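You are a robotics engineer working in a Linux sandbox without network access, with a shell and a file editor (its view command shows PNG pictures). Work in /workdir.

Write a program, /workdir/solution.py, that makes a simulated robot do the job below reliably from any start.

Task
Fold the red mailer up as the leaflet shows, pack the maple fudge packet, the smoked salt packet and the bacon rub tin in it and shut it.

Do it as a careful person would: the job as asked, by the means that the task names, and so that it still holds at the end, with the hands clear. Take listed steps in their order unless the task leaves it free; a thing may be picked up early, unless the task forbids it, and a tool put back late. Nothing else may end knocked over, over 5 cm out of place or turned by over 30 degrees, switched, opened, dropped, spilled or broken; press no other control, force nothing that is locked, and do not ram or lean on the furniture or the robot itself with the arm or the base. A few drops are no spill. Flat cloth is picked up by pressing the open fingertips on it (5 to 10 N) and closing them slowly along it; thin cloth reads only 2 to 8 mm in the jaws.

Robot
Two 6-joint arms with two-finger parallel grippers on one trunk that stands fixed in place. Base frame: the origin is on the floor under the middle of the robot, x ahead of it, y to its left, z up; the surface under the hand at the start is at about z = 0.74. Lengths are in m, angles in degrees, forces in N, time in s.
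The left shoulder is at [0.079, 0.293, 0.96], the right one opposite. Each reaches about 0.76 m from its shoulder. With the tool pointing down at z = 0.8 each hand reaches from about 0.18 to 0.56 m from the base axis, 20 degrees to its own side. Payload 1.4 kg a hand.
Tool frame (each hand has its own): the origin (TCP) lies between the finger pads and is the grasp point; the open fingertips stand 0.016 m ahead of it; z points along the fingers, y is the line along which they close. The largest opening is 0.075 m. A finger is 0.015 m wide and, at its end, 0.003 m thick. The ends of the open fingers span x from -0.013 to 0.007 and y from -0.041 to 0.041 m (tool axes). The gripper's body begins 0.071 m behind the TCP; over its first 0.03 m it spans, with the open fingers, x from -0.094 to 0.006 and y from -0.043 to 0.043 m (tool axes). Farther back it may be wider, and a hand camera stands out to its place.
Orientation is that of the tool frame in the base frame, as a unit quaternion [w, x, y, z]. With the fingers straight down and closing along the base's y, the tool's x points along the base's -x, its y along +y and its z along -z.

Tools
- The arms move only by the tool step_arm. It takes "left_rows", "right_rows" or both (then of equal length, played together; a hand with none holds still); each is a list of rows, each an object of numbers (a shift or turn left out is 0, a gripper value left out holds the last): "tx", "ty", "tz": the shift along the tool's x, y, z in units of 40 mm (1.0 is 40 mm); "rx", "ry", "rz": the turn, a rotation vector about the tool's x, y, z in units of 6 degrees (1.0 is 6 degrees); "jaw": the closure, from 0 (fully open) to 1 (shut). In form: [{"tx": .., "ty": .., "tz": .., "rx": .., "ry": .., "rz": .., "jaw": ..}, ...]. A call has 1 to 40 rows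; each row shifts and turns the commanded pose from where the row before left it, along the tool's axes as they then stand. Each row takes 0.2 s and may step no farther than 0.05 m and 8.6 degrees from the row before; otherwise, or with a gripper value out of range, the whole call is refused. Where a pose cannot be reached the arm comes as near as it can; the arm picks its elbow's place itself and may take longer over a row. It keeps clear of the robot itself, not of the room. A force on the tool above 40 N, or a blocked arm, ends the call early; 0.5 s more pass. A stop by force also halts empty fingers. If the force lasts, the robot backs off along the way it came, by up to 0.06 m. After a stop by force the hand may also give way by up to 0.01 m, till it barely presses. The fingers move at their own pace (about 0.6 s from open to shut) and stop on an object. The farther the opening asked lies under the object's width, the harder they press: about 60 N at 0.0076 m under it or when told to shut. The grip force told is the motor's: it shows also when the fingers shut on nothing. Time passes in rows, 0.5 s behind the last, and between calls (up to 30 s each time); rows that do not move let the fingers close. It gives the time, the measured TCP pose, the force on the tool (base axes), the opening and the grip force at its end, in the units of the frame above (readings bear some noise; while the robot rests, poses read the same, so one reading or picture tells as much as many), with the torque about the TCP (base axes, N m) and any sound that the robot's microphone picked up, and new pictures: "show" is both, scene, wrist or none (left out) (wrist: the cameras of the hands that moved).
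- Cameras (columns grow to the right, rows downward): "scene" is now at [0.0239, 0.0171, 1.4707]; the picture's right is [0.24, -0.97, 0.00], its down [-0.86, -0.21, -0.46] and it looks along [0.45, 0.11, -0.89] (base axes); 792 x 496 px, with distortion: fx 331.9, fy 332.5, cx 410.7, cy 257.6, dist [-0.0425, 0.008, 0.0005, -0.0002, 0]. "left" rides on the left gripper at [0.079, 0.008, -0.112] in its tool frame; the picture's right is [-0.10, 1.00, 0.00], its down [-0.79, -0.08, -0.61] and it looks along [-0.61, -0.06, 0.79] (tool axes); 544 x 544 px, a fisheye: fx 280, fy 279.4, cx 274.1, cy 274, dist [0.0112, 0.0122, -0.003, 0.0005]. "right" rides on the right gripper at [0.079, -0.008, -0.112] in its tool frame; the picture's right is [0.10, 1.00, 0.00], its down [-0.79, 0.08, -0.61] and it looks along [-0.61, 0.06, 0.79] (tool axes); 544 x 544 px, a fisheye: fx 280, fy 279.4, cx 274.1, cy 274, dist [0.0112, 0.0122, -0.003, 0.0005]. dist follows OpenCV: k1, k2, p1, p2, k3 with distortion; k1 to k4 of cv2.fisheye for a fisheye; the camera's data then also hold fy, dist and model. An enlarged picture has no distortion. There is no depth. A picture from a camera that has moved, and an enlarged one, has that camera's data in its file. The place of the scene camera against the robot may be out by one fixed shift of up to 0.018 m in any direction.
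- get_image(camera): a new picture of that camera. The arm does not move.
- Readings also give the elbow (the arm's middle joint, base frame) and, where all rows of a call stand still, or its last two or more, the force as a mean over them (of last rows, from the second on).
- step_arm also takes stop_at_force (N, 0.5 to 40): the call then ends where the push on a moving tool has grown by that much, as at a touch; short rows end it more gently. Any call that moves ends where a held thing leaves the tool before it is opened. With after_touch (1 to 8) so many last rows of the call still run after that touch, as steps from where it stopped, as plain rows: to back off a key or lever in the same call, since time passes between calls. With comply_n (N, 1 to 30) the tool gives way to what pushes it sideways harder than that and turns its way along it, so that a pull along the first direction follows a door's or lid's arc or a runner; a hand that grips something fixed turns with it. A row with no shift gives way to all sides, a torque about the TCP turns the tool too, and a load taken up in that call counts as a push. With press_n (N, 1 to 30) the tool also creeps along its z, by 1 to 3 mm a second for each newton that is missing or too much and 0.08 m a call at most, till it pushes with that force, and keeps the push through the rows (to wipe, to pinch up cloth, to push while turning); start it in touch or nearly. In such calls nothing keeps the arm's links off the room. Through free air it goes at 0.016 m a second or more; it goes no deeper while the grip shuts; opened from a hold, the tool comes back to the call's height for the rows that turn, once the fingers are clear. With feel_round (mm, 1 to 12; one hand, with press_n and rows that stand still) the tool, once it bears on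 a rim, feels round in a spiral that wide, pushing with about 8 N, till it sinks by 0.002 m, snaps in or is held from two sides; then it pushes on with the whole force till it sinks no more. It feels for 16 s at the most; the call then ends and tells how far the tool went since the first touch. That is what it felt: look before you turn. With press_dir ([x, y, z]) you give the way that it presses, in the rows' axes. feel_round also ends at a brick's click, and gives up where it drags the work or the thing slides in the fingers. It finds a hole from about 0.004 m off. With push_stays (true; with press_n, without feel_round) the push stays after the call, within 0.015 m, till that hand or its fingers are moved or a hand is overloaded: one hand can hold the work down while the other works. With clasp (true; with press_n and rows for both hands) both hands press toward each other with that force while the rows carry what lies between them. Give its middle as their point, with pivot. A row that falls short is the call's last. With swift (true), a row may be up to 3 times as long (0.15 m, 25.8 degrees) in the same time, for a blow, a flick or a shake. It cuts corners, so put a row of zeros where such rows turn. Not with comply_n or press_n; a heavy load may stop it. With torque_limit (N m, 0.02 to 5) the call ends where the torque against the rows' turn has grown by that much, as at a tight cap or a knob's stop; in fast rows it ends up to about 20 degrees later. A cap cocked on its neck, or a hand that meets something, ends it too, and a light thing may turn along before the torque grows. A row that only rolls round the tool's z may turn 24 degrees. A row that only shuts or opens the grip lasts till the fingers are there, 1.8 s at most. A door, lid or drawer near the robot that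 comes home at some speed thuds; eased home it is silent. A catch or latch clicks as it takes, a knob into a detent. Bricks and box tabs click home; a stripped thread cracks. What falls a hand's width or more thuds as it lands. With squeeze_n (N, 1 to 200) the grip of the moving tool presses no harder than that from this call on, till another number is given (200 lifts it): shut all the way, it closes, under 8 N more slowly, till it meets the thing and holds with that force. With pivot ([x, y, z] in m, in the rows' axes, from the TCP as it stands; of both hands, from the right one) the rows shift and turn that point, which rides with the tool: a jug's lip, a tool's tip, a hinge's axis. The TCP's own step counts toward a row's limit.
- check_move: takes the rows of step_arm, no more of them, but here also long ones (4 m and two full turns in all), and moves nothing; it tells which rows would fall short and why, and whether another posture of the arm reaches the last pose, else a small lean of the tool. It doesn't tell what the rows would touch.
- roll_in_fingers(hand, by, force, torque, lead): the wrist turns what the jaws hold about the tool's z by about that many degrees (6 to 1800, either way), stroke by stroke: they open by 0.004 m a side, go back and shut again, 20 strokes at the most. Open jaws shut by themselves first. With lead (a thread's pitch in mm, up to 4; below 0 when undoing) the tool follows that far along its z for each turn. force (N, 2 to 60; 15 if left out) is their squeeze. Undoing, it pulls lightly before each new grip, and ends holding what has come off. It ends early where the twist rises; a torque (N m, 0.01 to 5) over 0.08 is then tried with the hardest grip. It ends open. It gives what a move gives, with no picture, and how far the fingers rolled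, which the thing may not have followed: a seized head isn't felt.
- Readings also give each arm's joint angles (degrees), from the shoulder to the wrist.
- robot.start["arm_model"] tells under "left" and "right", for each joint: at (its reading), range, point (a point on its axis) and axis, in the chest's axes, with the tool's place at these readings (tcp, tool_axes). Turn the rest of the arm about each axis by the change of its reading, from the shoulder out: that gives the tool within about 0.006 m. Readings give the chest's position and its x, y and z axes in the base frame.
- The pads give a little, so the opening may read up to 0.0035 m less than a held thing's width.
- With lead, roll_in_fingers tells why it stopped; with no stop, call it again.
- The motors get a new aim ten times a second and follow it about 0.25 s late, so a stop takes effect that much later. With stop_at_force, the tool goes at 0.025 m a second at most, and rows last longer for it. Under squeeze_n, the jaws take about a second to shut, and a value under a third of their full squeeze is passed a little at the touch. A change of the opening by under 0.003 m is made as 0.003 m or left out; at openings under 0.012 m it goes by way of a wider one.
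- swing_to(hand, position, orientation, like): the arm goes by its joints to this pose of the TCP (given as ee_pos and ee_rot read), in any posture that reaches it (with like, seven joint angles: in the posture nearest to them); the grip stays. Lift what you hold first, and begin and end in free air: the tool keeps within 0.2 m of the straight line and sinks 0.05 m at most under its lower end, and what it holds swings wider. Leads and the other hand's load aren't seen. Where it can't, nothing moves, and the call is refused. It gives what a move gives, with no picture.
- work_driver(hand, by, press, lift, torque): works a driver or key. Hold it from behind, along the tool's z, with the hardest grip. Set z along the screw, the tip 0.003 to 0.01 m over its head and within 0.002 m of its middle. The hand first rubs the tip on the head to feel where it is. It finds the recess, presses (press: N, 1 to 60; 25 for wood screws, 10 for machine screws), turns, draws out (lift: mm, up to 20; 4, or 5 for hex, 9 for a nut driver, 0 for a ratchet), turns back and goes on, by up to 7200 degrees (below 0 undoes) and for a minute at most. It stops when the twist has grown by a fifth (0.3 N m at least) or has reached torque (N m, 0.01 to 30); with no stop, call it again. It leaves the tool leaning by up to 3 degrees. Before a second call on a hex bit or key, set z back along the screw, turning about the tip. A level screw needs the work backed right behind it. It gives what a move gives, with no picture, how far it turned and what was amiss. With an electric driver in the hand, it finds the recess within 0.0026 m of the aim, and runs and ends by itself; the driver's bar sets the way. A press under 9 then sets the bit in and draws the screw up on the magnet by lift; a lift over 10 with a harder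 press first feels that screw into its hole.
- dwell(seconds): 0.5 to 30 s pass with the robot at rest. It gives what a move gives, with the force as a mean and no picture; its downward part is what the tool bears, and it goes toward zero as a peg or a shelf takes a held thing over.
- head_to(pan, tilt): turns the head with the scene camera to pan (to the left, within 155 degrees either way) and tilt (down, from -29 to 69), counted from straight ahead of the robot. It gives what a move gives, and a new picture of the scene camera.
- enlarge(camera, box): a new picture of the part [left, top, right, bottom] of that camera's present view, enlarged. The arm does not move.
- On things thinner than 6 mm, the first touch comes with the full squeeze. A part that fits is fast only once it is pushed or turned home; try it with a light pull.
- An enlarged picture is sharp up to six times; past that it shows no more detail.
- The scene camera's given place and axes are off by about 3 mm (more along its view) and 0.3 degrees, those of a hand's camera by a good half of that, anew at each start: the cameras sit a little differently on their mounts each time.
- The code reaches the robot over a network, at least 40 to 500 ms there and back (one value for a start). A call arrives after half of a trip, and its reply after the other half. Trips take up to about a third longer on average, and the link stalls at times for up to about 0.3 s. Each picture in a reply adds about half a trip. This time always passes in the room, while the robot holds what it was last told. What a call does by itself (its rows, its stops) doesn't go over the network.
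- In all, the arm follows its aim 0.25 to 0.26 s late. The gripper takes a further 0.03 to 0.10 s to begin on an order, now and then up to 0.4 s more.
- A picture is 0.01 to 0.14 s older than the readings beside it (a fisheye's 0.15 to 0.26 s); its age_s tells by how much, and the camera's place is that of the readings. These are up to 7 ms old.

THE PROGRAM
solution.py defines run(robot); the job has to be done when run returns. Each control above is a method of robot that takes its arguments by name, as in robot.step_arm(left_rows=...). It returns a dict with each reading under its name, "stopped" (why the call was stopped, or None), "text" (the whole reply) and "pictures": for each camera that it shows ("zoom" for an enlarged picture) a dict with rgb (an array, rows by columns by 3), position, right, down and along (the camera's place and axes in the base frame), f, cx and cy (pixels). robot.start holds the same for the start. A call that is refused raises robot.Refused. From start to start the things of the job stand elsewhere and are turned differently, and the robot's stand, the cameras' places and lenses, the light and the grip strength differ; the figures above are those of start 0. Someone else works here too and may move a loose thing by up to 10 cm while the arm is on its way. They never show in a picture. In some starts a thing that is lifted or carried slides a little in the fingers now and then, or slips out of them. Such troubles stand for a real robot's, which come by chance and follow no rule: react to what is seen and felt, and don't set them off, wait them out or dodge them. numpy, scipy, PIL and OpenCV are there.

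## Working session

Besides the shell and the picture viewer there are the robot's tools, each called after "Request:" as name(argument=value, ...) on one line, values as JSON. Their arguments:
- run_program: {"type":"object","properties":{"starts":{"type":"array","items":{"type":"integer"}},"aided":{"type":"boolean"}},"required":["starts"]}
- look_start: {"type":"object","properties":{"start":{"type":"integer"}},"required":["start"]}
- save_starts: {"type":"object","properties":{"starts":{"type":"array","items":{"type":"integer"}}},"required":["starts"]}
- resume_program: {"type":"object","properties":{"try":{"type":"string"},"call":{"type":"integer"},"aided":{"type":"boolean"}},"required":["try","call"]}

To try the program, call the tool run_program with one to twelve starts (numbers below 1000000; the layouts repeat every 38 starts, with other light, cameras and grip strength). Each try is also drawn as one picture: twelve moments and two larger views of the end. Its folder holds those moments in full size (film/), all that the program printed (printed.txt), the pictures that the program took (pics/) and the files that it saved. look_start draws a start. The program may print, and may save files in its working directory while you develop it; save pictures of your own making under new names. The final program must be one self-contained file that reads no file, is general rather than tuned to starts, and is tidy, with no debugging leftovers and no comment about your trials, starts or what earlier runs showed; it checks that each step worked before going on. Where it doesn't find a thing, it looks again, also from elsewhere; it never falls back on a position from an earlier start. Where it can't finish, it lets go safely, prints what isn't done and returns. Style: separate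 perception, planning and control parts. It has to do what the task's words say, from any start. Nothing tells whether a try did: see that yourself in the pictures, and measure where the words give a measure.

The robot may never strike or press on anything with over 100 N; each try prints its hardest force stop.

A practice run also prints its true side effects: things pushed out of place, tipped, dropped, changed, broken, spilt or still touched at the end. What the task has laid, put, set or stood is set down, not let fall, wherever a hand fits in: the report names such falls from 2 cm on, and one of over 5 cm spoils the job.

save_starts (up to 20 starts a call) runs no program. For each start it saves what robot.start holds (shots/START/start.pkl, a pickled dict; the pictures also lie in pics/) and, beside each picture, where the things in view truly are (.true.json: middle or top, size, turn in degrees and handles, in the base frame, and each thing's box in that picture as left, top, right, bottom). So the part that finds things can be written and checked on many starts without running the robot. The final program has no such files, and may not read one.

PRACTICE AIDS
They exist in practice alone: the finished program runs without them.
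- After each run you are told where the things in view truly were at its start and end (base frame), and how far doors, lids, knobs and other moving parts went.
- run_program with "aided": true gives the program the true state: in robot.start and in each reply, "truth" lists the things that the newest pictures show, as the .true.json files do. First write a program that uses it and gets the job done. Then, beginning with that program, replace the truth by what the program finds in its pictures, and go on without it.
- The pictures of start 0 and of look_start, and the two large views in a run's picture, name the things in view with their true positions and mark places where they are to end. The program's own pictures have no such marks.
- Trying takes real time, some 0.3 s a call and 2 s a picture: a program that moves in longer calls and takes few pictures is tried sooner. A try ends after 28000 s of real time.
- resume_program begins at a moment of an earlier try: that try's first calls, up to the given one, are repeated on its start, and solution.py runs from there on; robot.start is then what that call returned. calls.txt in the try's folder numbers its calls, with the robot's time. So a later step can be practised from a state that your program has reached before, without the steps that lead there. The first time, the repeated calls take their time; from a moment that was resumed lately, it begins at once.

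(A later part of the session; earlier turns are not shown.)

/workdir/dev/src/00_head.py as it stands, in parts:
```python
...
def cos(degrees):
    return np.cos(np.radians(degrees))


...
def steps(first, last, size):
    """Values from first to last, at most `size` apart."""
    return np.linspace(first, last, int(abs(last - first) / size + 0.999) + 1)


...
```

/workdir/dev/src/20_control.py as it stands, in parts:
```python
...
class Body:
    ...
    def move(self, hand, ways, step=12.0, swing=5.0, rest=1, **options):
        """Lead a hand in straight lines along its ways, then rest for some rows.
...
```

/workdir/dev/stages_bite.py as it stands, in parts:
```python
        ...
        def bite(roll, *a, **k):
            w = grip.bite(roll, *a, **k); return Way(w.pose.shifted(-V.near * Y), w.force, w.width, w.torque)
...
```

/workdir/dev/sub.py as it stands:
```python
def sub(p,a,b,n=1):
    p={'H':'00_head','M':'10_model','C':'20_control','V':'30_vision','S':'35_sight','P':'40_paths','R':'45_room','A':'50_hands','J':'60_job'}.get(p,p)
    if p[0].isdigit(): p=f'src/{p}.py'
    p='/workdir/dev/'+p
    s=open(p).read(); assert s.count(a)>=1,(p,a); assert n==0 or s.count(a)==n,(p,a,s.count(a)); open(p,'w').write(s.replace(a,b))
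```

Request:
run_program(starts=[600,676,583,621,636,634], aided=true)

```text
start 600: the program ran to its end; ended at 269 s after 131 calls; force stops 1, the hardest at 40 N; side effects: none; picture: runs/076_start600/film.png
truly, at the start (base frame, m): red mailer middle [0.34, 0.01, 0.741], turned -165.0 degrees; maple fudge packet middle [0.41, 0.182, 0.749], turned 19.0 degrees; red mailer inside top [0.341, 0.006, 0.743], turned -165.0 degrees; smoked salt packet middle [0.31, 0.228, 0.749], turned 86.0 degrees; bacon rub tin middle [0.281, -0.386, 0.749], turned -48.0 degrees; red mailer front wall middle [0.318, 0.095, 0.741], turned to 0.0 degrees (shut 90.0, open 0.0); red mailer right back ear middle [0.247, -0.105, 0.741], turned to 0.0 degrees (shut 90.0, open 0.0); red mailer right outer wall middle [0.215, -0.024, 0.741], turned to -0.0 degrees (shut 90.0, open 0.0); red mailer right front ear middle [0.202, 0.063, 0.741], turned to -0.0 degrees (shut 90.0, open 0.0); red mailer left front ear middle [0.434, 0.125, 0.741], turned to -0.0 degrees (shut 90.0, open 0.0); red mailer right wall top middle [0.181, -0.033, 0.741], turned to -0.0 degrees (shut 90.0, open 0.0); red mailer back wall middle [0.363, -0.075, 0.741], turned to -0.0 degrees (shut 90.0, open 0.0); red mailer right inner wall middle [0.148, -0.042, 0.741], turned to -0.0 degrees (shut 90.0, open 0.0); red mailer right lid wing middle [0.279, -0.187, 0.741], turned to 0.0 degrees (shut 90.0, open 0.0); red mailer lid middle [0.386, -0.158, 0.741], turned to -0.0 degrees (shut 90.0, open 0.0); red mailer left outer wall middle [0.466, 0.044, 0.741], turned to -0.0 degrees (shut 90.0, open 0.0)
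truly, at the end (base frame, m): red mailer middle [0.347, -0.011, 0.742], turned -166.0 degrees; maple fudge packet middle [0.454, 0.351, 0.749], turned -5.0 degrees; red mailer inside top [0.348, -0.015, 0.743], turned -166.0 degrees; smoked salt packet middle [0.354, 0.342, 0.749], turned 129.0 degrees; bacon rub tin middle [0.281, -0.386, 0.749], turned -48.0 degrees; red mailer front wall middle [0.326, 0.074, 0.744], turned to 5.3 degrees (shut 90.0, open 0.0); red mailer left front ear middle [0.443, 0.102, 0.744], turned to 0.4 degrees (shut 90.0, open 0.0); red mailer left outer wall middle [0.473, 0.02, 0.742], turned to 0.2 degrees (shut 90.0, open 0.0); red mailer right front ear middle [0.21, 0.045, 0.744], turned to 0.4 degrees (shut 90.0, open 0.0); red mailer left wall top middle [0.507, 0.028, 0.742], turned to -0.0 degrees (shut 90.0, open 0.0); red mailer back wall middle [0.368, -0.096, 0.742], turned to -0.0 degrees (shut 90.0, open 0.0); red mailer right outer wall middle [0.221, -0.042, 0.742], turned to 0.1 degrees (shut 90.0, open 0.0); red mailer left inner wall middle [0.54, 0.037, 0.742], turned to -0.1 degrees (shut 90.0, open 0.0); red mailer left back ear middle [0.484, -0.066, 0.742], turned to 0.3 degrees (shut 90.0, open 0.0); red mailer right wall top middle [0.187, -0.05, 0.742], turned to -0.1 degrees (shut 90.0, open 0.0); red mailer right back ear middle [0.251, -0.124, 0.742], turned to 0.4 degrees (shut 90.0, open 0.0)
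truly, parts that move: red mailer front wall turns from 90 (shut) to 0 (open) degrees: 0 at the start, -0.1 to 20.8 on the way, 5.3 at the end; red mailer right back ear turns from 90 (shut) to 0 (open) degrees: 0 at the start, 0 to 0.5 on the way, 0.4 at the end; red mailer right outer wall turns from 90 (shut) to 0 (open) degrees: -0 at the start, -0 to 0.6 on the way, 0.1 at the end; red mailer right front ear turns from 90 (shut) to 0 (open) degrees: -0 at the start, -0 to 0.4 on the way, 0.4 at the end; red mailer left front ear turns from 90 (shut) to 0 (open) degrees: -0 at the start, -0 to 0.4 on the way, 0.4 at the end; red mailer right wall top turns from 90 (shut) to 0 (open) degrees: -0 at the start, -0.2 to -0 on the way, -0.1 at the end; red mailer back wall turns from 90 (shut) to 0 (open) degrees: -0 at the start, -0.1 to -0 on the way, -0 at the end; red mailer right inner wall turns from 90 (shut) to 0 (open) degrees: -0 at the start, -0 to -0 on the way, -0 at the end

start 676: the program ran to its end; ended at 286 s after 135 calls; force stops 1, the hardest at 40 N; side effects: gift box front is still touched; picture: runs/076_start676/film.png
truly, at the start (base frame, m): red mailer middle [0.34, 0.01, 0.741], turned -165.0 degrees; maple fudge packet middle [0.41, 0.182, 0.749], turned 19.0 degrees; red mailer inside top [0.341, 0.006, 0.743], turned -165.0 degrees; smoked salt packet middle [0.31, 0.228, 0.749], turned 86.0 degrees; bacon rub tin middle [0.281, -0.386, 0.749], turned -48.0 degrees; red mailer lid middle [0.386, -0.159, 0.741], turned to -0.0 degrees (shut 90.0, open 0.0); red mailer right lid wing middle [0.279, -0.188, 0.741], turned to 0.0 degrees (shut 90.0, open 0.0); red mailer tuck flap middle [0.407, -0.238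, 0.741], turned to -0.0 degrees (shut 90.0, open 0.0); red mailer back wall middle [0.363, -0.075, 0.741], turned to -0.0 degrees (shut 90.0, open 0.0); red mailer front wall middle [0.318, 0.095, 0.741], turned to 0.0 degrees (shut 90.0, open 0.0); red mailer right back ear middle [0.247, -0.105, 0.741], turned to 0.0 degrees (shut 90.0, open 0.0); red mailer left lid wing middle [0.492, -0.13, 0.741], turned to 0.0 degrees (shut 90.0, open 0.0); red mailer left front ear middle [0.434, 0.125, 0.741], turned to -0.0 degrees (shut 90.0, open 0.0); red mailer right front ear middle [0.202, 0.062, 0.741], turned to -0.0 degrees (shut 90.0, open 0.0); red mailer left back ear middle [0.479, -0.043, 0.741], turned to 0.0 degrees (shut 90.0, open 0.0); red mailer right outer wall middle [0.215, -0.024, 0.741], turned to -0.0 degrees (shut 90.0, open 0.0)
truly, at the end (base frame, m): red mailer middle [0.344, -0.015, 0.741], turned -168.0 degrees; maple fudge packet middle [0.416, 0.353, 0.749], turned -3.0 degrees; red mailer inside top [0.345, -0.019, 0.743], turned -168.0 degrees; smoked salt packet middle [0.533, 0.344, 0.749], turned 130.0 degrees; red mailer front wall middle [0.326, 0.069, 0.752], turned to 19.3 degrees (shut 90.0, open 0.0); red mailer left front ear middle [0.444, 0.093, 0.751], turned to 0.0 degrees (shut 90.0, open 0.0); red mailer left outer wall middle [0.471, 0.012, 0.742], turned to 0.2 degrees (shut 90.0, open 0.0); red mailer right front ear middle [0.209, 0.044, 0.751], turned to -0.0 degrees (shut 90.0, open 0.0); red mailer left wall top middle [0.505, 0.02, 0.742], turned to -0.1 degrees (shut 90.0, open 0.0); red mailer right outer wall middle [0.217, -0.042, 0.742], turned to 0.1 degrees (shut 90.0, open 0.0); red mailer back wall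 middle [0.362, -0.101, 0.742], turned to 0.0 degrees (shut 90.0, open 0.0); red mailer left inner wall middle [0.539, 0.027, 0.742], turned to -0.0 degrees (shut 90.0, open 0.0); red mailer left back ear middle [0.479, -0.075, 0.742], turned to 0.3 degrees (shut 90.0, open 0.0); red mailer right wall top middle [0.183, -0.049, 0.742], turned to -0.1 degrees (shut 90.0, open 0.0); red mailer right back ear middle [0.245, -0.124, 0.742], turned to 0.3 degrees (shut 90.0, open 0.0); red mailer right inner wall middle [0.149, -0.056, 0.742], turned to -0.1 degrees (shut 90.0, open 0.0)
truly, parts that move: red mailer lid turns from 90 (shut) to 0 (open) degrees: -0 at the start, -0 to -0 on the way, 0 at the end; red mailer right lid wing turns from 90 (shut) to 0 (open) degrees: 0 at the start, 0 to 0 on the way, 0 at the end; red mailer tuck flap turns from 90 (shut) to 0 (open) degrees: -0 at the start, -0 to -0 on the way, 0 at the end; red mailer back wall turns from 90 (shut) to 0 (open) degrees: -0 at the start, -0 to -0 on the way, 0 at the end; red mailer front wall turns from 90 (shut) to 0 (open) degrees: 0 at the start, 0 to 25.4 on the way, 19.3 at the end; red mailer right back ear turns from 90 (shut) to 0 (open) degrees: 0 at the start, 0 to 0.3 on the way, 0.3 at the end; red mailer left lid wing turns from 90 (shut) to 0 (open) degrees: 0 at the start, 0 to 0 on the way, 0 at the end; red mailer left front ear turns from 90 (shut) to 0 (open) degrees: -0 at the start, -0 to -0 on the way, 0 at the end

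start 583: the program ran to its end; ended at 240 s after 122 calls; force stops 0; side effects: none; picture: runs/076_start583/film.png
truly, at the start (base frame, m): red mailer middle [0.443, 0.012, 0.741], turned -8.0 degrees; maple fudge packet middle [0.216, 0.249, 0.749], turned -173.0 degrees; red mailer inside top [0.444, 0.016, 0.743], turned -8.0 degrees; smoked salt packet middle [0.234, 0.37, 0.749], turned -137.0 degrees; bacon rub tin middle [0.471, -0.278, 0.749], turned 58.0 degrees; red mailer left front ear middle [0.312, -0.057, 0.741], turned to -0.0 degrees (shut 90.0, open 0.0); red mailer left lid wing middle [0.359, 0.201, 0.741], turned to 0.0 degrees (shut 90.0, open 0.0); red mailer left back ear middle [0.337, 0.115, 0.741], turned to 0.0 degrees (shut 90.0, open 0.0); red mailer front wall middle [0.431, -0.075, 0.741], turned to 0.0 degrees (shut 90.0, open 0.0); red mailer left outer wall middle [0.315, 0.03, 0.741], turned to -0.0 degrees (shut 90.0, open 0.0); red mailer left wall top middle [0.28, 0.035, 0.741], turned to 0.0 degrees (shut 90.0, open 0.0); red mailer left inner wall middle [0.246, 0.04, 0.741], turned to 0.0 degrees (shut 90.0, open 0.0); red mailer lid middle [0.468, 0.185, 0.741], turned to -0.0 degrees (shut 90.0, open 0.0); red mailer tuck flap middle [0.48, 0.267, 0.741], turned to -0.0 degrees (shut 90.0, open 0.0); red mailer back wall middle [0.456, 0.1, 0.741], turned to -0.0 degrees (shut 90.0, open 0.0); red mailer right front ear middle [0.55, -0.09, 0.741], turned to -0.0 degrees (shut 90.0, open 0.0)
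truly, at the end (base frame, m): red mailer middle [0.452, 0.03, 0.742], turned -3.0 degrees; maple fudge packet middle [0.216, 0.249, 0.749], turned -173.0 degrees; red mailer inside top [0.453, 0.034, 0.743], turned -3.0 degrees; smoked salt packet middle [0.234, 0.37, 0.749], turned -137.0 degrees; bacon rub tin middle [0.422, -0.351, 0.749], turned 149.0 degrees; red mailer left front ear middle [0.328, -0.051, 0.745], turned to 0.0 degrees (shut 90.0, open 0.0); red mailer front wall middle [0.448, -0.058, 0.745], turned to 7.3 degrees (shut 90.0, open 0.0); red mailer left outer wall middle [0.323, 0.036, 0.742], turned to 0.1 degrees (shut 90.0, open 0.0); red mailer left wall top middle [0.288, 0.038, 0.742], turned to -0.1 degrees (shut 90.0, open 0.0); red mailer left inner wall middle [0.254, 0.039, 0.742], turned to -0.0 degrees (shut 90.0, open 0.0); red mailer left back ear middle [0.337, 0.122, 0.742], turned to 0.2 degrees (shut 90.0, open 0.0); red mailer right front ear middle [0.568, -0.062, 0.745], turned to 0.0 degrees (shut 90.0, open 0.0); red mailer back wall middle [0.457, 0.118, 0.742], turned to -0.1 degrees (shut 90.0, open 0.0); red mailer right outer wall middle [0.582, 0.023, 0.742], turned to 0.1 degrees (shut 90.0, open 0.0); red mailer right wall top middle [0.617, 0.022, 0.742], turned to 0.0 degrees (shut 90.0, open 0.0); red mailer right back ear middle [0.576, 0.11, 0.742], turned to 0.1 degrees (shut 90.0, open 0.0)
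truly, parts that move: red mailer left front ear turns from 90 (shut) to 0 (open) degrees: -0 at the start, -0 to 0.1 on the way, 0 at the end; red mailer left lid wing turns from 90 (shut) to 0 (open) degrees: 0 at the start, 0 to 0.1 on the way, 0.1 at the end; red mailer left back ear turns from 90 (shut) to 0 (open) degrees: 0 at the start, 0 to 0.2 on the way, 0.2 at the end; red mailer front wall turns from 90 (shut) to 0 (open) degrees: 0 at the start, 0 to 24.5 on the way, 7.3 at the end; red mailer left outer wall turns from 90 (shut) to 0 (open) degrees: -0 at the start, -0 to 0.3 on the way, 0.1 at the end; red mailer left wall top turns from 90 (shut) to 0 (open) degrees: 0 at the start, -0.1 to 0 on the way, -0.1 at the end; red mailer left inner wall turns from 90 (shut) to 0 (open) degrees: 0 at the start, 0 to 0 on the way, -0 at the end; red mailer lid turns from 90 (shut) to 0 (open) degrees: -0 at the start, -0 to -0 on the way, -0 at the end

start 621: the program ran to its end; ended at 209 s after 110 calls; force stops 0; side effects: none; picture: runs/076_start621/film.png
truly, at the start (base frame, m): red mailer middle [0.443, 0.012, 0.741], turned -8.0 degrees; maple fudge packet middle [0.216, 0.249, 0.749], turned -173.0 degrees; red mailer inside top [0.444, 0.016, 0.743], turned -8.0 degrees; smoked salt packet middle [0.234, 0.37, 0.749], turned -137.0 degrees; bacon rub tin middle [0.471, -0.278, 0.749], turned 58.0 degrees; red mailer left lid wing middle [0.359, 0.201, 0.741], turned to 0.0 degrees (shut 90.0, open 0.0); red mailer lid middle [0.468, 0.185, 0.741], turned to -0.0 degrees (shut 90.0, open 0.0); red mailer tuck flap middle [0.48, 0.267, 0.741], turned to -0.0 degrees (shut 90.0, open 0.0); red mailer left back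 ear middle [0.337, 0.115, 0.741], turned to 0.0 degrees (shut 90.0, open 0.0); pan support middle [0.459, -0.631, 0.767], turned -90.0 degrees; red mailer back wall middle [0.456, 0.1, 0.741], turned to -0.0 degrees (shut 90.0, open 0.0); large drip ring middle [0.279, -0.624, 0.746], turned -90.0 degrees; red mailer left outer wall middle [0.315, 0.03, 0.741], turned to -0.0 degrees (shut 90.0, open 0.0); red mailer right lid wing middle [0.577, 0.17, 0.741], turned to 0.0 degrees (shut 90.0, open 0.0); red mailer left wall top middle [0.28, 0.035, 0.741], turned to 0.0 degrees (shut 90.0, open 0.0); red mailer left inner wall middle [0.246, 0.04, 0.741], turned to 0.0 degrees (shut 90.0, open 0.0)
truly, at the end (base frame, m): red mailer middle [0.449, 0.029, 0.742], turned -8.0 degrees; maple fudge packet middle [0.216, 0.249, 0.749], turned -173.0 degrees; red mailer inside top [0.45, 0.033, 0.743], turned -8.0 degrees; smoked salt packet middle [0.234, 0.37, 0.749], turned -137.0 degrees; bacon rub tin middle [0.422, -0.354, 0.749], turned 148.0 degrees; red mailer left front ear middle [0.318, -0.038, 0.747], turned to 0.0 degrees (shut 90.0, open 0.0); red mailer front wall middle [0.436, -0.057, 0.748], turned to 11.3 degrees (shut 90.0, open 0.0); red mailer left outer wall middle [0.32, 0.048, 0.742], turned to 0.5 degrees (shut 90.0, open 0.0); red mailer left wall top middle [0.286, 0.053, 0.742], turned to -0.1 degrees (shut 90.0, open 0.0); red mailer left inner wall middle [0.252, 0.058, 0.742], turned to -0.0 degrees (shut 90.0, open 0.0); red mailer left back ear middle [0.343, 0.133, 0.742], turned to 0.1 degrees (shut 90.0, open 0.0); red mailer back wall middle [0.462, 0.117, 0.742], turned to -0.0 degrees (shut 90.0, open 0.0); red mailer right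 front ear middle [0.555, -0.073, 0.747], turned to -0.0 degrees (shut 90.0, open 0.0); red mailer right outer wall middle [0.578, 0.011, 0.742], turned to 0.1 degrees (shut 90.0, open 0.0); red mailer right wall top middle [0.612, 0.006, 0.742], turned to -0.0 degrees (shut 90.0, open 0.0); red mailer right back ear middle [0.58, 0.098, 0.742], turned to 0.2 degrees (shut 90.0, open 0.0)
truly, parts that move: red mailer left lid wing turns from 90 (shut) to 0 (open) degrees: 0 at the start, 0 to 0 on the way, 0 at the end; red mailer lid turns from 90 (shut) to 0 (open) degrees: -0 at the start, -0 to -0 on the way, -0 at the end; red mailer tuck flap turns from 90 (shut) to 0 (open) degrees: -0 at the start, -0 to -0 on the way, -0 at the end; red mailer left back ear turns from 90 (shut) to 0 (open) degrees: 0 at the start, 0 to 0.1 on the way, 0.1 at the end; red mailer back wall turns from 90 (shut) to 0 (open) degrees: -0 at the start, -0 to -0 on the way, -0 at the end; red mailer left outer wall turns from 90 (shut) to 0 (open) degrees: -0 at the start, -0 to 0.5 on the way, 0.5 at the end; red mailer right lid wing turns from 90 (shut) to 0 (open) degrees: 0 at the start, 0 to 0 on the way, 0 at the end; red mailer left wall top turns from 90 (shut) to 0 (open) degrees: 0 at the start, -0.1 to 0 on the way, -0.1 at the end

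start 636: the program ran to its end; ended at 218 s after 118 calls; force stops 0; side effects: none; picture: runs/076_start636/film.png
truly, at the start (base frame, m): red mailer middle [0.381, 0.172, 0.741], turned -102.0 degrees; maple fudge packet middle [0.425, 0.437, 0.749], turned 9.0 degrees; red mailer inside top [0.385, 0.171, 0.743], turned -102.0 degrees; smoked salt packet middle [0.227, 0.345, 0.749], turned 52.0 degrees; bacon rub tin middle [0.32, -0.311, 0.749], turned 60.0 degrees; red mailer left front ear middle [0.321, 0.307, 0.741], turned to -0.0 degrees (shut 90.0, open 0.0); red mailer right front ear middle [0.271, 0.072, 0.741], turned to -0.0 degrees (shut 90.0, open 0.0); red mailer left outer wall middle [0.407, 0.299, 0.741], turned to -0.0 degrees (shut 90.0, open 0.0); red mailer left wall top middle [0.415, 0.333, 0.741], turned to 0.0 degrees (shut 90.0, open 0.0); red mailer right wall top middle [0.347, 0.011, 0.741], turned to 0.0 degrees (shut 90.0, open 0.0); red mailer right outer wall middle [0.354, 0.045, 0.741], turned to -0.0 degrees (shut 90.0, open 0.0); red mailer right inner wall middle [0.34, -0.023, 0.741], turned to 0.0 degrees (shut 90.0, open 0.0); red mailer left inner wall middle [0.422, 0.367, 0.741], turned to 0.0 degrees (shut 90.0, open 0.0); red mailer front wall middle [0.295, 0.19, 0.741], turned to 0.0 degrees (shut 90.0, open 0.0); red mailer left back ear middle [0.49, 0.272, 0.741], turned to 0.0 degrees (shut 90.0, open 0.0); red mailer right back ear middle [0.441, 0.037, 0.741], turned to 0.0 degrees (shut 90.0, open 0.0)
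truly, at the end (base frame, m): red mailer middle [0.395, 0.171, 0.742], turned -100.0 degrees; maple fudge packet middle [0.467, 0.45, 0.749], turned 2.0 degrees; red mailer inside top [0.399, 0.17, 0.743], turned -100.0 degrees; smoked salt packet middle [0.227, 0.345, 0.749], turned 52.0 degrees; bacon rub tin middle [0.429, -0.359, 0.749], turned 151.0 degrees; red mailer right front ear middle [0.289, 0.068, 0.745], turned to 0.0 degrees (shut 90.0, open 0.0); red mailer front wall middle [0.309, 0.186, 0.745], turned to 7.3 degrees (shut 90.0, open 0.0); red mailer right outer wall middle [0.373, 0.043, 0.742], turned to 0.3 degrees (shut 90.0, open 0.0); red mailer right wall top middle [0.366, 0.008, 0.742], turned to -0.1 degrees (shut 90.0, open 0.0); red mailer right inner wall middle [0.36, -0.026, 0.742], turned to -0.1 degrees (shut 90.0, open 0.0); red mailer left front ear middle [0.331, 0.304, 0.745], turned to 0.2 degrees (shut 90.0, open 0.0); red mailer right back ear middle [0.46, 0.037, 0.742], turned to 0.5 degrees (shut 90.0, open 0.0); red mailer back wall middle [0.482, 0.155, 0.742], turned to -0.0 degrees (shut 90.0, open 0.0); red mailer left outer wall middle [0.418, 0.299, 0.742], turned to 0.1 degrees (shut 90.0, open 0.0); large drip ring middle [0.279, -0.524, 0.746], turned -90.0 degrees; red mailer left wall top middle [0.424, 0.333, 0.742], turned to 0.0 degrees (shut 90.0, open 0.0)
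truly, parts that move: red mailer left front ear turns from 90 (shut) to 0 (open) degrees: -0 at the start, -0 to 0.2 on the way, 0.2 at the end; red mailer right front ear turns from 90 (shut) to 0 (open) degrees: -0 at the start, -0 to 0.1 on the way, 0 at the end; red mailer left outer wall turns from 90 (shut) to 0 (open) degrees: -0 at the start, -0 to 0.1 on the way, 0.1 at the end; red mailer left wall top turns from 90 (shut) to 0 (open) degrees: 0 at the start, 0 to 0 on the way, 0 at the end; red mailer right wall top turns from 90 (shut) to 0 (open) degrees: 0 at the start, -0.1 to 0 on the way, -0.1 at the end; red mailer right outer wall turns from 90 (shut) to 0 (open) degrees: -0 at the start, -0 to 0.7 on the way, 0.3 at the end; red mailer right inner wall turns from 90 (shut) to 0 (open) degrees: 0 at the start, -0.1 to 0 on the way, -0.1 at the end; red mailer left inner wall turns from 90 (shut) to 0 (open) degrees: 0 at the start, 0 to 0 on the way, 0 at the end

start 634: the program ran to its end; ended at 240 s after 130 calls; force stops 1, the hardest at 40 N; side effects: none; picture: runs/076_start634/film.png
truly, at the start (base frame, m): red mailer middle [0.317, -0.031, 0.741], turned -106.0 degrees; maple fudge packet middle [0.515, 0.182, 0.749], turned 62.0 degrees; red mailer inside top [0.321, -0.033, 0.743], turned -106.0 degrees; smoked salt packet middle [0.341, 0.303, 0.749], turned 11.0 degrees; bacon rub tin middle [0.546, -0.244, 0.749], turned 82.0 degrees; copper coil middle [0.279, 0.569, 0.757], turned -90.0 degrees; red mailer right outer wall middle [0.28, -0.156, 0.741], turned to -0.0 degrees (shut 90.0, open 0.0); coil rest middle [0.279, 0.569, 0.747], turned -90.0 degrees; red mailer right wall top middle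 [0.27, -0.19, 0.741], turned to 0.0 degrees (shut 90.0, open 0.0); red mailer right back ear middle [0.366, -0.171, 0.741], turned to 0.0 degrees (shut 90.0, open 0.0); red mailer right front ear middle [0.2, -0.122, 0.741], turned to -0.0 degrees (shut 90.0, open 0.0); red mailer back wall middle [0.401, -0.057, 0.741], turned to -0.0 degrees (shut 90.0, open 0.0); red mailer right inner wall middle [0.26, -0.222, 0.741], turned to 0.0 degrees (shut 90.0, open 0.0); red mailer front wall middle [0.233, -0.007, 0.741], turned to 0.0 degrees (shut 90.0, open 0.0); red mailer right lid wing middle [0.453, -0.187, 0.741], turned to 0.0 degrees (shut 90.0, open 0.0); red mailer lid middle [0.484, -0.081, 0.741], turned to -0.0 degrees (shut 90.0, open 0.0)
truly, at the end (base frame, m): red mailer middle [0.318, -0.028, 0.742], turned -106.0 degrees; maple fudge packet middle [0.435, 0.351, 0.749], turned 178.0 degrees; red mailer inside top [0.322, -0.029, 0.743], turned -106.0 degrees; smoked salt packet middle [0.345, 0.385, 0.749], turned -53.0 degrees; bacon rub tin middle [0.422, -0.344, 0.749], turned 174.0 degrees; red mailer front wall middle [0.234, -0.004, 0.746], turned to 8.7 degrees (shut 90.0, open 0.0); red mailer left front ear middle [0.269, 0.111, 0.746], turned to 0.0 degrees (shut 90.0, open 0.0); red mailer left outer wall middle [0.355, 0.096, 0.742], turned to 0.6 degrees (shut 90.0, open 0.0); red mailer right front ear middle [0.202, -0.119, 0.746], turned to 0.0 degrees (shut 90.0, open 0.0); red mailer left wall top middle [0.365, 0.13, 0.742], turned to -0.0 degrees (shut 90.0, open 0.0); red mailer back wall middle [0.403, -0.053, 0.742], turned to -0.0 degrees (shut 90.0, open 0.0); red mailer right outer wall middle [0.282, -0.153, 0.742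], turned to 0.5 degrees (shut 90.0, open 0.0); red mailer left inner wall middle [0.374, 0.163, 0.743], turned to -0.0 degrees (shut 90.0, open 0.0); red mailer left back ear middle [0.435, 0.062, 0.742], turned to 0.1 degrees (shut 90.0, open 0.0); red mailer right wall top middle [0.272, -0.187, 0.742], turned to -0.2 degrees (shut 90.0, open 0.0); red mailer right back ear middle [0.368, -0.168, 0.742], turned to 0.1 degrees (shut 90.0, open 0.0)
truly, parts that move: red mailer right outer wall turns from 90 (shut) to 0 (open) degrees: -0 at the start, -0 to 0.5 on the way, 0.5 at the end; red mailer right wall top turns from 90 (shut) to 0 (open) degrees: 0 at the start, -0.2 to 0 on the way, -0.2 at the end; red mailer right back ear turns from 90 (shut) to 0 (open) degrees: 0 at the start, 0 to 0.1 on the way, 0.1 at the end; red mailer right front ear turns from 90 (shut) to 0 (open) degrees: -0 at the start, -0 to -0 on the way, 0 at the end; red mailer back wall turns from 90 (shut) to 0 (open) degrees: -0 at the start, -0.1 to -0 on the way, -0 at the end; red mailer right inner wall turns from 90 (shut) to 0 (open) degrees: 0 at the start, 0 to 0 on the way, 0 at the end; red mailer front wall turns from 90 (shut) to 0 (open) degrees: 0 at the start, 0 to 24.7 on the way, 8.7 at the end; red mailer right lid wing turns from 90 (shut) to 0 (open) degrees: 0 at the start, 0 to 0 on the way, 0 at the end
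```

```bash
cd /workdir/runs; grep -h "GRIP\|Error\|FAIL" 076*/log.txt; grep "TRIAL" 076*/log.txt | sed 's/076_start//; s/.log.txt:TRIAL//' | sort -k2,2 -s | sed 's/  */ /g; s/angles=([^)]*)/slow/' | awk '{v=$2; $2=""; if (v!=p) print "## " v; p=v; print}'
```

```text
[23 40s] GRIP -1 -70 ease 19 R[-10.   0.  -3.] yaw -8
[37 68s] GRIP 1 -32 ease 18 R[10.  0. -3.] yaw -165
[23 38s] GRIP -1 -70 ease 20 R[-10.   0.  -3.] yaw -8
[51 91s] GRIP 1 -32 ease 10 R[10.  0.  0.] yaw -107
[37 62s] GRIP -1 70 ease 12 R[-10.   0.  -3.] yaw -102
[37 70s] GRIP 1 -32 ease 17 R[10.  0. -3.] yaw -165
FAILURE stopped in row 2 (right hand): the force on the tool passed its limit at 40 N (the readings are from after the stop); the commanded pose is now the measured one
## squeeze=12
583  wall 0->18 | 73.8 g10 -> 71.5 g8 lag [ 3. -5. 3.]
600  wall 0->0 | 67.6 g12 -> 59.2 g0 lag [ -8. -10. 10.]
621  wall 9->27 | 70.8 g13 -> 68.1 g8 lag [ 3. -5. 3.]
634  wall 5->22 | 71.6 g9 -> 67.2 g11 lag [ 1. -0. -2.]
636  wall 0->2 | 70.7 g12 -> 57.4 g0 lag [ 5. -0. 6.]
676  wall 7->22 | 70.4 g13 -> 65.3 g7 lag [ -6. -11. 7.]
## squeeze=12,slow
583  wall 6->20 | 68.4 g12 -> 60.3 g1 lag [ 6. -3. 4.]
600  wall 4->21 | 68.6 g14 -> 67.4 g8 lag [-7. -5. 9.]
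621  wall 0->18 | 69.3 g14 -> 68.4 g8 lag [ 4. -2. 2.]
634  wall 8->25 | 66.8 g15 -> 65.9 g10 lag [ 0. -1. -2.]
636  wall 5->20 | 68.3 g15 -> 63.4 g7 lag [5. 5. 5.]
676  wall -0->18 | 71.4 g14 -> 70.1 g8 lag [-2. -6. 6.]
## squeeze=12,down=25
583  wall 7->24 | 72.0 g8 -> 68.4 g8 lag [ 6. -5. 5.]
600  wall 2->20 | 71.6 g9 -> 70.1 g10 lag [-7. -7. 11.]
621  wall 11->29 | 69.6 g15 -> 66.9 g9 lag [ 6. -5. 5.]
634  wall 7->23 | 69.9 g13 -> 64.9 g11 lag [-1. -1. -2.]
636  wall 4->21 | 70.6 g11 -> 68.2 g8 lag [6. 3. 6.]
676  wall 8->25 | 70.4 g9 -> 68.5 g8 lag [-8. -8. 9.]
## squeeze=12,forward=3
583  wall 5->7 | 72.3 g12 -> 63.7 g2 lag [ 2. -1. 2.]
600  wall 0->18 | 68.9 g14 -> 67.6 g8 lag [-7. -3. 8.]
621  wall 10->27 | 69.0 g10 -> 60.9 g4 lag [1. 0. 3.]
634  wall 7->23 | 66.1 g15 -> 65.3 g11 lag [-1. 0. -2.]
636  wall 4->4 | 68.9 g11 -> 59.5 g0 lag [5. 5. 6.]
676  wall 7->21 | 69.8 g11 -> 60.2 g9 lag [-6. -2. 6.]
## squeeze=12,ramp=6,lift=7
583  wall 7->21 | 69.4 g12 -> 59.8 g3 lag [ 7. -6. 4.]
600  wall 0->0 | 70.3 g14 -> 57.4 g0 lag [ -6. -13. 9.]
621  wall 4->23 | 71.1 g9 -> 67.2 g7 lag [ 2. -4. 3.]
634  wall 2->18 | 71.4 g16 -> 70.8 g10 lag [ 0. -1. -4.]
636  wall 7->22 | 68.9 g14 -> 59.6 g9 lag [6. 4. 6.]
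676  wall 4->17 | 69.1 g9 -> 60.8 g6 lag [ -6. -11. 7.]
## squeeze=12,under=14
583  wall 8->19 | 68.1 g10 -> 63.4 g8 lag [ 6. -3. 4.]
600  wall -0->0 | 71.9 g8 -> 54.4 g0 lag [ -5. -16. 10.]
621  wall 3->4 | 69.0 g13 -> 52.8 g0 lag [ 1. -8. 4.]
634  wall 8->25 | 67.0 g15 -> 65.9 g10 lag [-1. -1. -2.]
636  wall 6->20 | 68.9 g11 -> 58.7 g11 lag [6. 5. 6.]
676  wall 3->18 | 72.3 g11 -> 68.2 g8 lag [-3. -8. 6.]
## squeeze=14,forward=0
583  wall 8->23 | 68.4 g11 -> 59.3 g11 lag [6. 3. 3.]
600  STOP
621  wall 8->25 | 69.0 g10 -> 59.4 g11 lag [1. 3. 2.]
634  wall 4->21 | 68.9 g16 -> 68.0 g10 lag [ 0. 2. -3.]
636  wall 0->0 | 59.2 g2 -> 58.6 g0 lag [4. 4. 5.]
676  wall 6->22 | 68.8 g10 -> 59.5 g12 lag [-5. 1. 6.]
## squeeze=18
583  wall 0->0 | 70.7 g14 -> 59.0 g0 lag [ 5. -3. 4.]
600  wall 0->0 | 67.4 g15 -> 57.1 g0 lag [-9. -9. 10.]
621  wall 8->25 | 68.4 g13 -> 59.4 g11 lag [ 3. -0. 4.]
634  STOP
636  wall 0->0 | 68.9 g16 -> 58.3 g0 lag [5. 5. 6.]
676  wall 6->20 | 71.0 g13 -> 59.5 g7 lag [ -5. -10. 8.]
## squeeze=18,under=14
583  wall 8->22 | 65.5 g12 -> 59.0 g15 lag [ 8. -12. 6.]
600  wall 0->0 | 70.7 g14 -> 53.5 g0 lag [ -6. -14. 10.]
621  wall 4->20 | 71.1 g14 -> 59.1 g15 lag [ 2. -0. 4.]
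634  wall 0->17 | 65.9 g15 -> 62.6 g9 lag [-0. 4. -4.]
636  wall 6->24 | 65.9 g15 -> 57.6 g14 lag [5. 7. 5.]
676  wall 4->18 | 71.7 g14 -> 59.5 g14 lag [-5. -8. 7.]
## squeeze=7,forward=4
583  wall 8->19 | 66.8 g7 -> 59.0 g10 lag [ 7. -1. 4.]
600  wall 0->0 | 70.3 g5 -> 59.5 g0 lag [-6. -6. 9.]
621  wall 6->25 | 69.6 g11 -> 68.4 g4 lag [ 1. -3. 3.]
634  wall 3->20 | 67.2 g11 -> 66.6 g7 lag [ 0. 1. -2.]
636  wall 0->0 | 69.8 g8 -> 56.6 g0 lag [ 4. -2. 5.]
676  wall 4->21 | 70.4 g7 -> 67.2 g7 lag [-6. -3. 6.]
## squeeze=9
583  wall 4->22 | 70.7 g13 -> 69.4 g6 lag [ 3. -4. 3.]
600  wall 0->0 | 70.1 g7 -> 57.1 g0 lag [ -6. -10. 10.]
621  wall 10->28 | 69.0 g6 -> 63.0 g7 lag [ 4. -3. 4.]
634  wall 6->22 | 68.0 g12 -> 67.2 g7 lag [-1. -1. -2.]
636  wall 2->19 | 69.6 g7 -> 66.2 g7 lag [6. 3. 5.]
676  wall 7->20 | 70.4 g5 -> 60.2 g8 lag [ -7. -11. 8.]
```

```bash
cd /workdir/dev; python - <<'E'
from sub import sub
sub('J','''        span, (down, forward) = 66 * cos(first), (21, 7) if first < 9 else (19, 5)
''','''        span, (down, forward, squeeze) = 66 * cos(first), (24, 7, 12) if first < 9 else (19, 5, 18)
        slow_roll = [1, *steps(2, 4, 0.5), 5, 6, 7, 8, 10, 12, 15, 19, 23, roll]
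''')
sub('J','rest=4, squeeze_n=18)','rest=4, squeeze_n=squeeze)')
sub('J','''            hands.move(side, [grip.bite(angle, span, down, forward * (1 - angle / 40), min(5.5, 2 * angle))
                              for angle in (1, 2, 3.5, 6, 9, 13, 18, 23, roll)])''','''            hands.move(side, [grip.bite(angle, span, down, forward * (1 - angle / 40), min(5.5, 2 * angle))
                              for angle in slow_roll])''')
E
grep -n "def steps" -A6 src/00_head.py; for d in ../runs/068_*; do echo "## $d"; sed -n '/=== flaps/,$p' $d/log.txt | grep -v "journey\|hold_down\|===\|measured" | sed 's/^\[[0-9]* [0-9]*s\] *//; s/  */ /g; s/\[ /[/g' | tr '\n' '|' | cut -c1-900; echo; done
```

```text
66:def steps(first, last, size):
67-    """Values from first to last, at most `size` apart."""
68-    return np.linspace(first, last, int(abs(last - first) / size + 0.999) + 1)
69-
70-
71-def between(keys, at):
72-    """Interpolates in a table that maps numbers to tuples."""
## ../runs/068_start497
shut the lid|tucked: bw=91 l=47 tf=105 rerr[3. -8. -5.]| STOPPED 498 shut>shut_lid>grip_corner>move>move stopped in row 4 (right hand): the held thing left the tool; the comma [-0.2, 1.3, 2.3] [-2.4, 1.1, 1.3]|corner 31.5: l=52 tf=110 rerr[5. -16. -2.]|seen True 90 54 107|carried: l=88 tf=92 rwt=88 rerr[7. -15. -14.]|While trying to shut the lid: the card does not give way as it should|side view 91 85 108 |end real 2764 cpu 71: |

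## ../runs/068_start507
shut the lid|tucked: bw=91 l=49 tf=102 rerr[2. -10. -7.]| STOPPED 549 shut>shut_lid>grip_corner>move>move stopped in row 6 (right hand): the held thing left the tool; the comma [-1.4, 1.7, 2.6] [0.0, 0.6, 2.2]|corner 32.7: l=54 tf=116 rwt=88 rerr[3. -15. -4.]|seen True 91 55 123|carried: l=84 rerr[6. -11. -10.]|released: tf=97 rerr[9. -5. -11.]|down: l=91 tf=88|side view 92 90 87 |end real 3020 cpu 74: |

## ../runs/068_start509
shut the lid|tucked: bw=91 l=42 tf=110|corner 33.4: l=46 tf=116 rerr[3. -10. 1.]|seen True 90 48 116| STOPPED 460 shut>shut_lid>move>move stopped in row 11 (right hand): the held thing left the tool; the comm [-0.8, 1.9, 3.8] [-2.3, -0.6, 2.1]|carried: l=88 tf=98 rwt=88 rerr[7. -12. -14.]|released: tf=93 rerr[7. -12. -15.]|down: l=92 tf=88 rerr[7. -10. -6.]|side view 92 92 88 |end real 2830 cpu 64: |

## ../runs/068_start510
shut the lid| MISS right 13 [494. -9. 221.] [30. 57. 20. 86. 68. -50.] shut>shut_lid>grip_corner>move>move|tucked: bw=91 l=38 tf=115| STOPPED 434 shut>shut_lid>grip_corner>move>move stopped in row 4 (right hand): the held thing left the tool; the comma [-0.6, 0.3, 1.9] [0.5, 0.2, 1.9]|corner 31.9: l=55 tf=110 rerr[5. -17. -5.]|seen True 88 60 105|corner 29.6: tf=115 rerr[7. -17. -6.]|seen True 88 60 111|carried: l=82 at[417. -9. -89. 0.] rerr[8. -13. -7.]|released: tf=97 rwt=88 rerr[5. -6. -12.]|down: l=92 tf=88|side view 91 90 87 |end real 2791 cpu 64: |

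## ../runs/068_start512
shut the lid|tucked: l=44 tf=110|corner 35.3: l=48 tf=115 rerr[2. -11. -1.]|seen True 90 49 114|carried: l=83 rerr[6. -9. -10.]|released: tf=96 rerr[8. -7. -12.]|down: l=91 tf=88|side view 91 90 87 |end real 3114 cpu 67: |

## ../runs/068_start515
shut the lid|tucked: bw=91 l=41 tf=113|corner 34.5: l=46 tf=116 rerr[3. -8. 1.]|seen True 90 47 116| STOPPED 465 shut>shut_lid>move>move stopped in row 6 (right hand): the held thing left the tool; the comma [0.5, 1.6, 3.1] [-0.9, -1.4, 2.3]|carried: l=80 rerr[8. -9. -9.]|released: tf=99 rerr[8. -4. -10.]|down: l=91 tf=88|side view 91 92 88 |end real 2899 cpu 66: |

## ../runs/068_start516
shut the lid|tucked: l=52 tf=91 rerr[1. -12. -5.]|corner 33.5: tf=121 rerr[1. -11. -3.]|seen True 88 55 117|carried: l=84 tf=116 rerr[5. -9. -14.]|released: tf=97 rwt=88 rerr[8. -9. -11.]|down: l=92 tf=88 rerr[9. -10. -6.]|side view 91 92 88 bw=91|end real 3025 cpu 65: |

## ../runs/068_start520
shut the lid|tucked: bw=90 l=49 tf=98 rerr[3. -10. -5.]|corner 34.3: tf=116 at[404. -12. -93. 0.] rerr[4. -11. -1.]|seen True 88 52 119| STOPPED 497 shut>shut_lid>move>move stopped in row 5 (right hand): the held thing left the tool; the comma [-0.2, 0.3, 2.8] [-0.3, 0.3, 1.5]|carried: l=84 tf=105 at[410. -12. -95. 0.] lerr[-35. -20. -48.] rerr[6. -7. -13.]|released: tf=97 lerr[-35. -20. -48.] rerr[3. -6. -12.]|down: l=91 tf=88 lerr[-35. -21. -48.]|side view 91 90 88 |end real 2907 cpu 66: |

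## ../runs/068_start524
shut the lid|tucked: bw=91 l=45 tf=111 rerr[5. -3. -4.]| STOPPED 644 shut>shut_lid>grip_corner>move>move stopped in row 5 (right hand): the held thing left the tool; the comma [0.0, 0.7, 3.3] [-0.6, 0.8, 1.9]|corner 31.8: l=51 liw=87 rerr[6. -14. -1.]|seen True 87 56 106|corner 29.4: tf=116 rerr[7. -13. -1.]|seen True 88 56 110|carried: l=81 lwt=93 rerr[9. -12. -7.]|released: l=78 tf=99 rwt=86 rerr[5. -4. -10.]| STOPPED 660 shut>shut_lid>move>move stopped in row 8 (right hand): the force on the tool passed its limit [0.2, -0.1, 1.9] [-1.1, -0.5, 3.0]|side view 92 85 90 l=92 tf=88|end real 3667 cpu 87: |

## ../runs/068_start529
shut the lid|tucked: bw=91 l=41 tf=115 rerr[6. 2. -3.]|corner 33.5: l=50 at[396. -9. -92. 0.] rerr[6. -9. -2.]|seen True 88 55 112| STOPPED 460 shut>shut_lid>move>move stopped in row 10 (right hand): the held thing left the tool; the comm [-1.1, 1.8, 3.3] [-1.2, -0.5, 1.3]|carried: l=83 tf=96 rwt=87 at[405. -9. -93. 0.] lerr[-33. -24. -46.] rerr[9. -3. -6.]|released: lerr[-33. -25. -46.] rerr[6. -12. -13.]|down: l=92 tf=88 lerr[-33. -25. -46.] rerr[10. -15. -7.]|side view 92 91 87 |end real 2802 cpu 64: |

## ../runs/068_start530
shut the lid|tucked: bw=91 l=49 tf=102 rerr[5. -8. -5.]|corner 31.8: tf=130 rerr[4. -8. -2.]|seen True 88 52 126|carried: l=80 rerr[10. -8. -10.]|released: tf=98 rerr[8. -7. -12.]|down: l=91 tf=88 rerr[9. -8. -6.]|side view 90 90 88 |end real 2488 cpu 55: |

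## ../runs/068_start531
shut the lid|tucked: l=40 tf=115| STOPPED 448 shut>shut_lid>grip_corner>move>move stopped in row 5 (right hand): the held thing left the tool; the comma [-0.3, 0.6, 2.6] [-1.3, -0.6, 2.6]|corner 33.5: l=52 tf=106 rerr[5. -15. -1.]|seen True 90 54 103|corner 28.7: tf=116 rerr[7. -16. -2.]|seen True 90 54 113|carried: l=85 rerr[8. -13. -10.]|released: l=82 tf=97 rwt=86 rerr[6. -8. -11.]|down: l=92 tf=88|side view 91 86 89 |end real 2859 cpu 72: |
```

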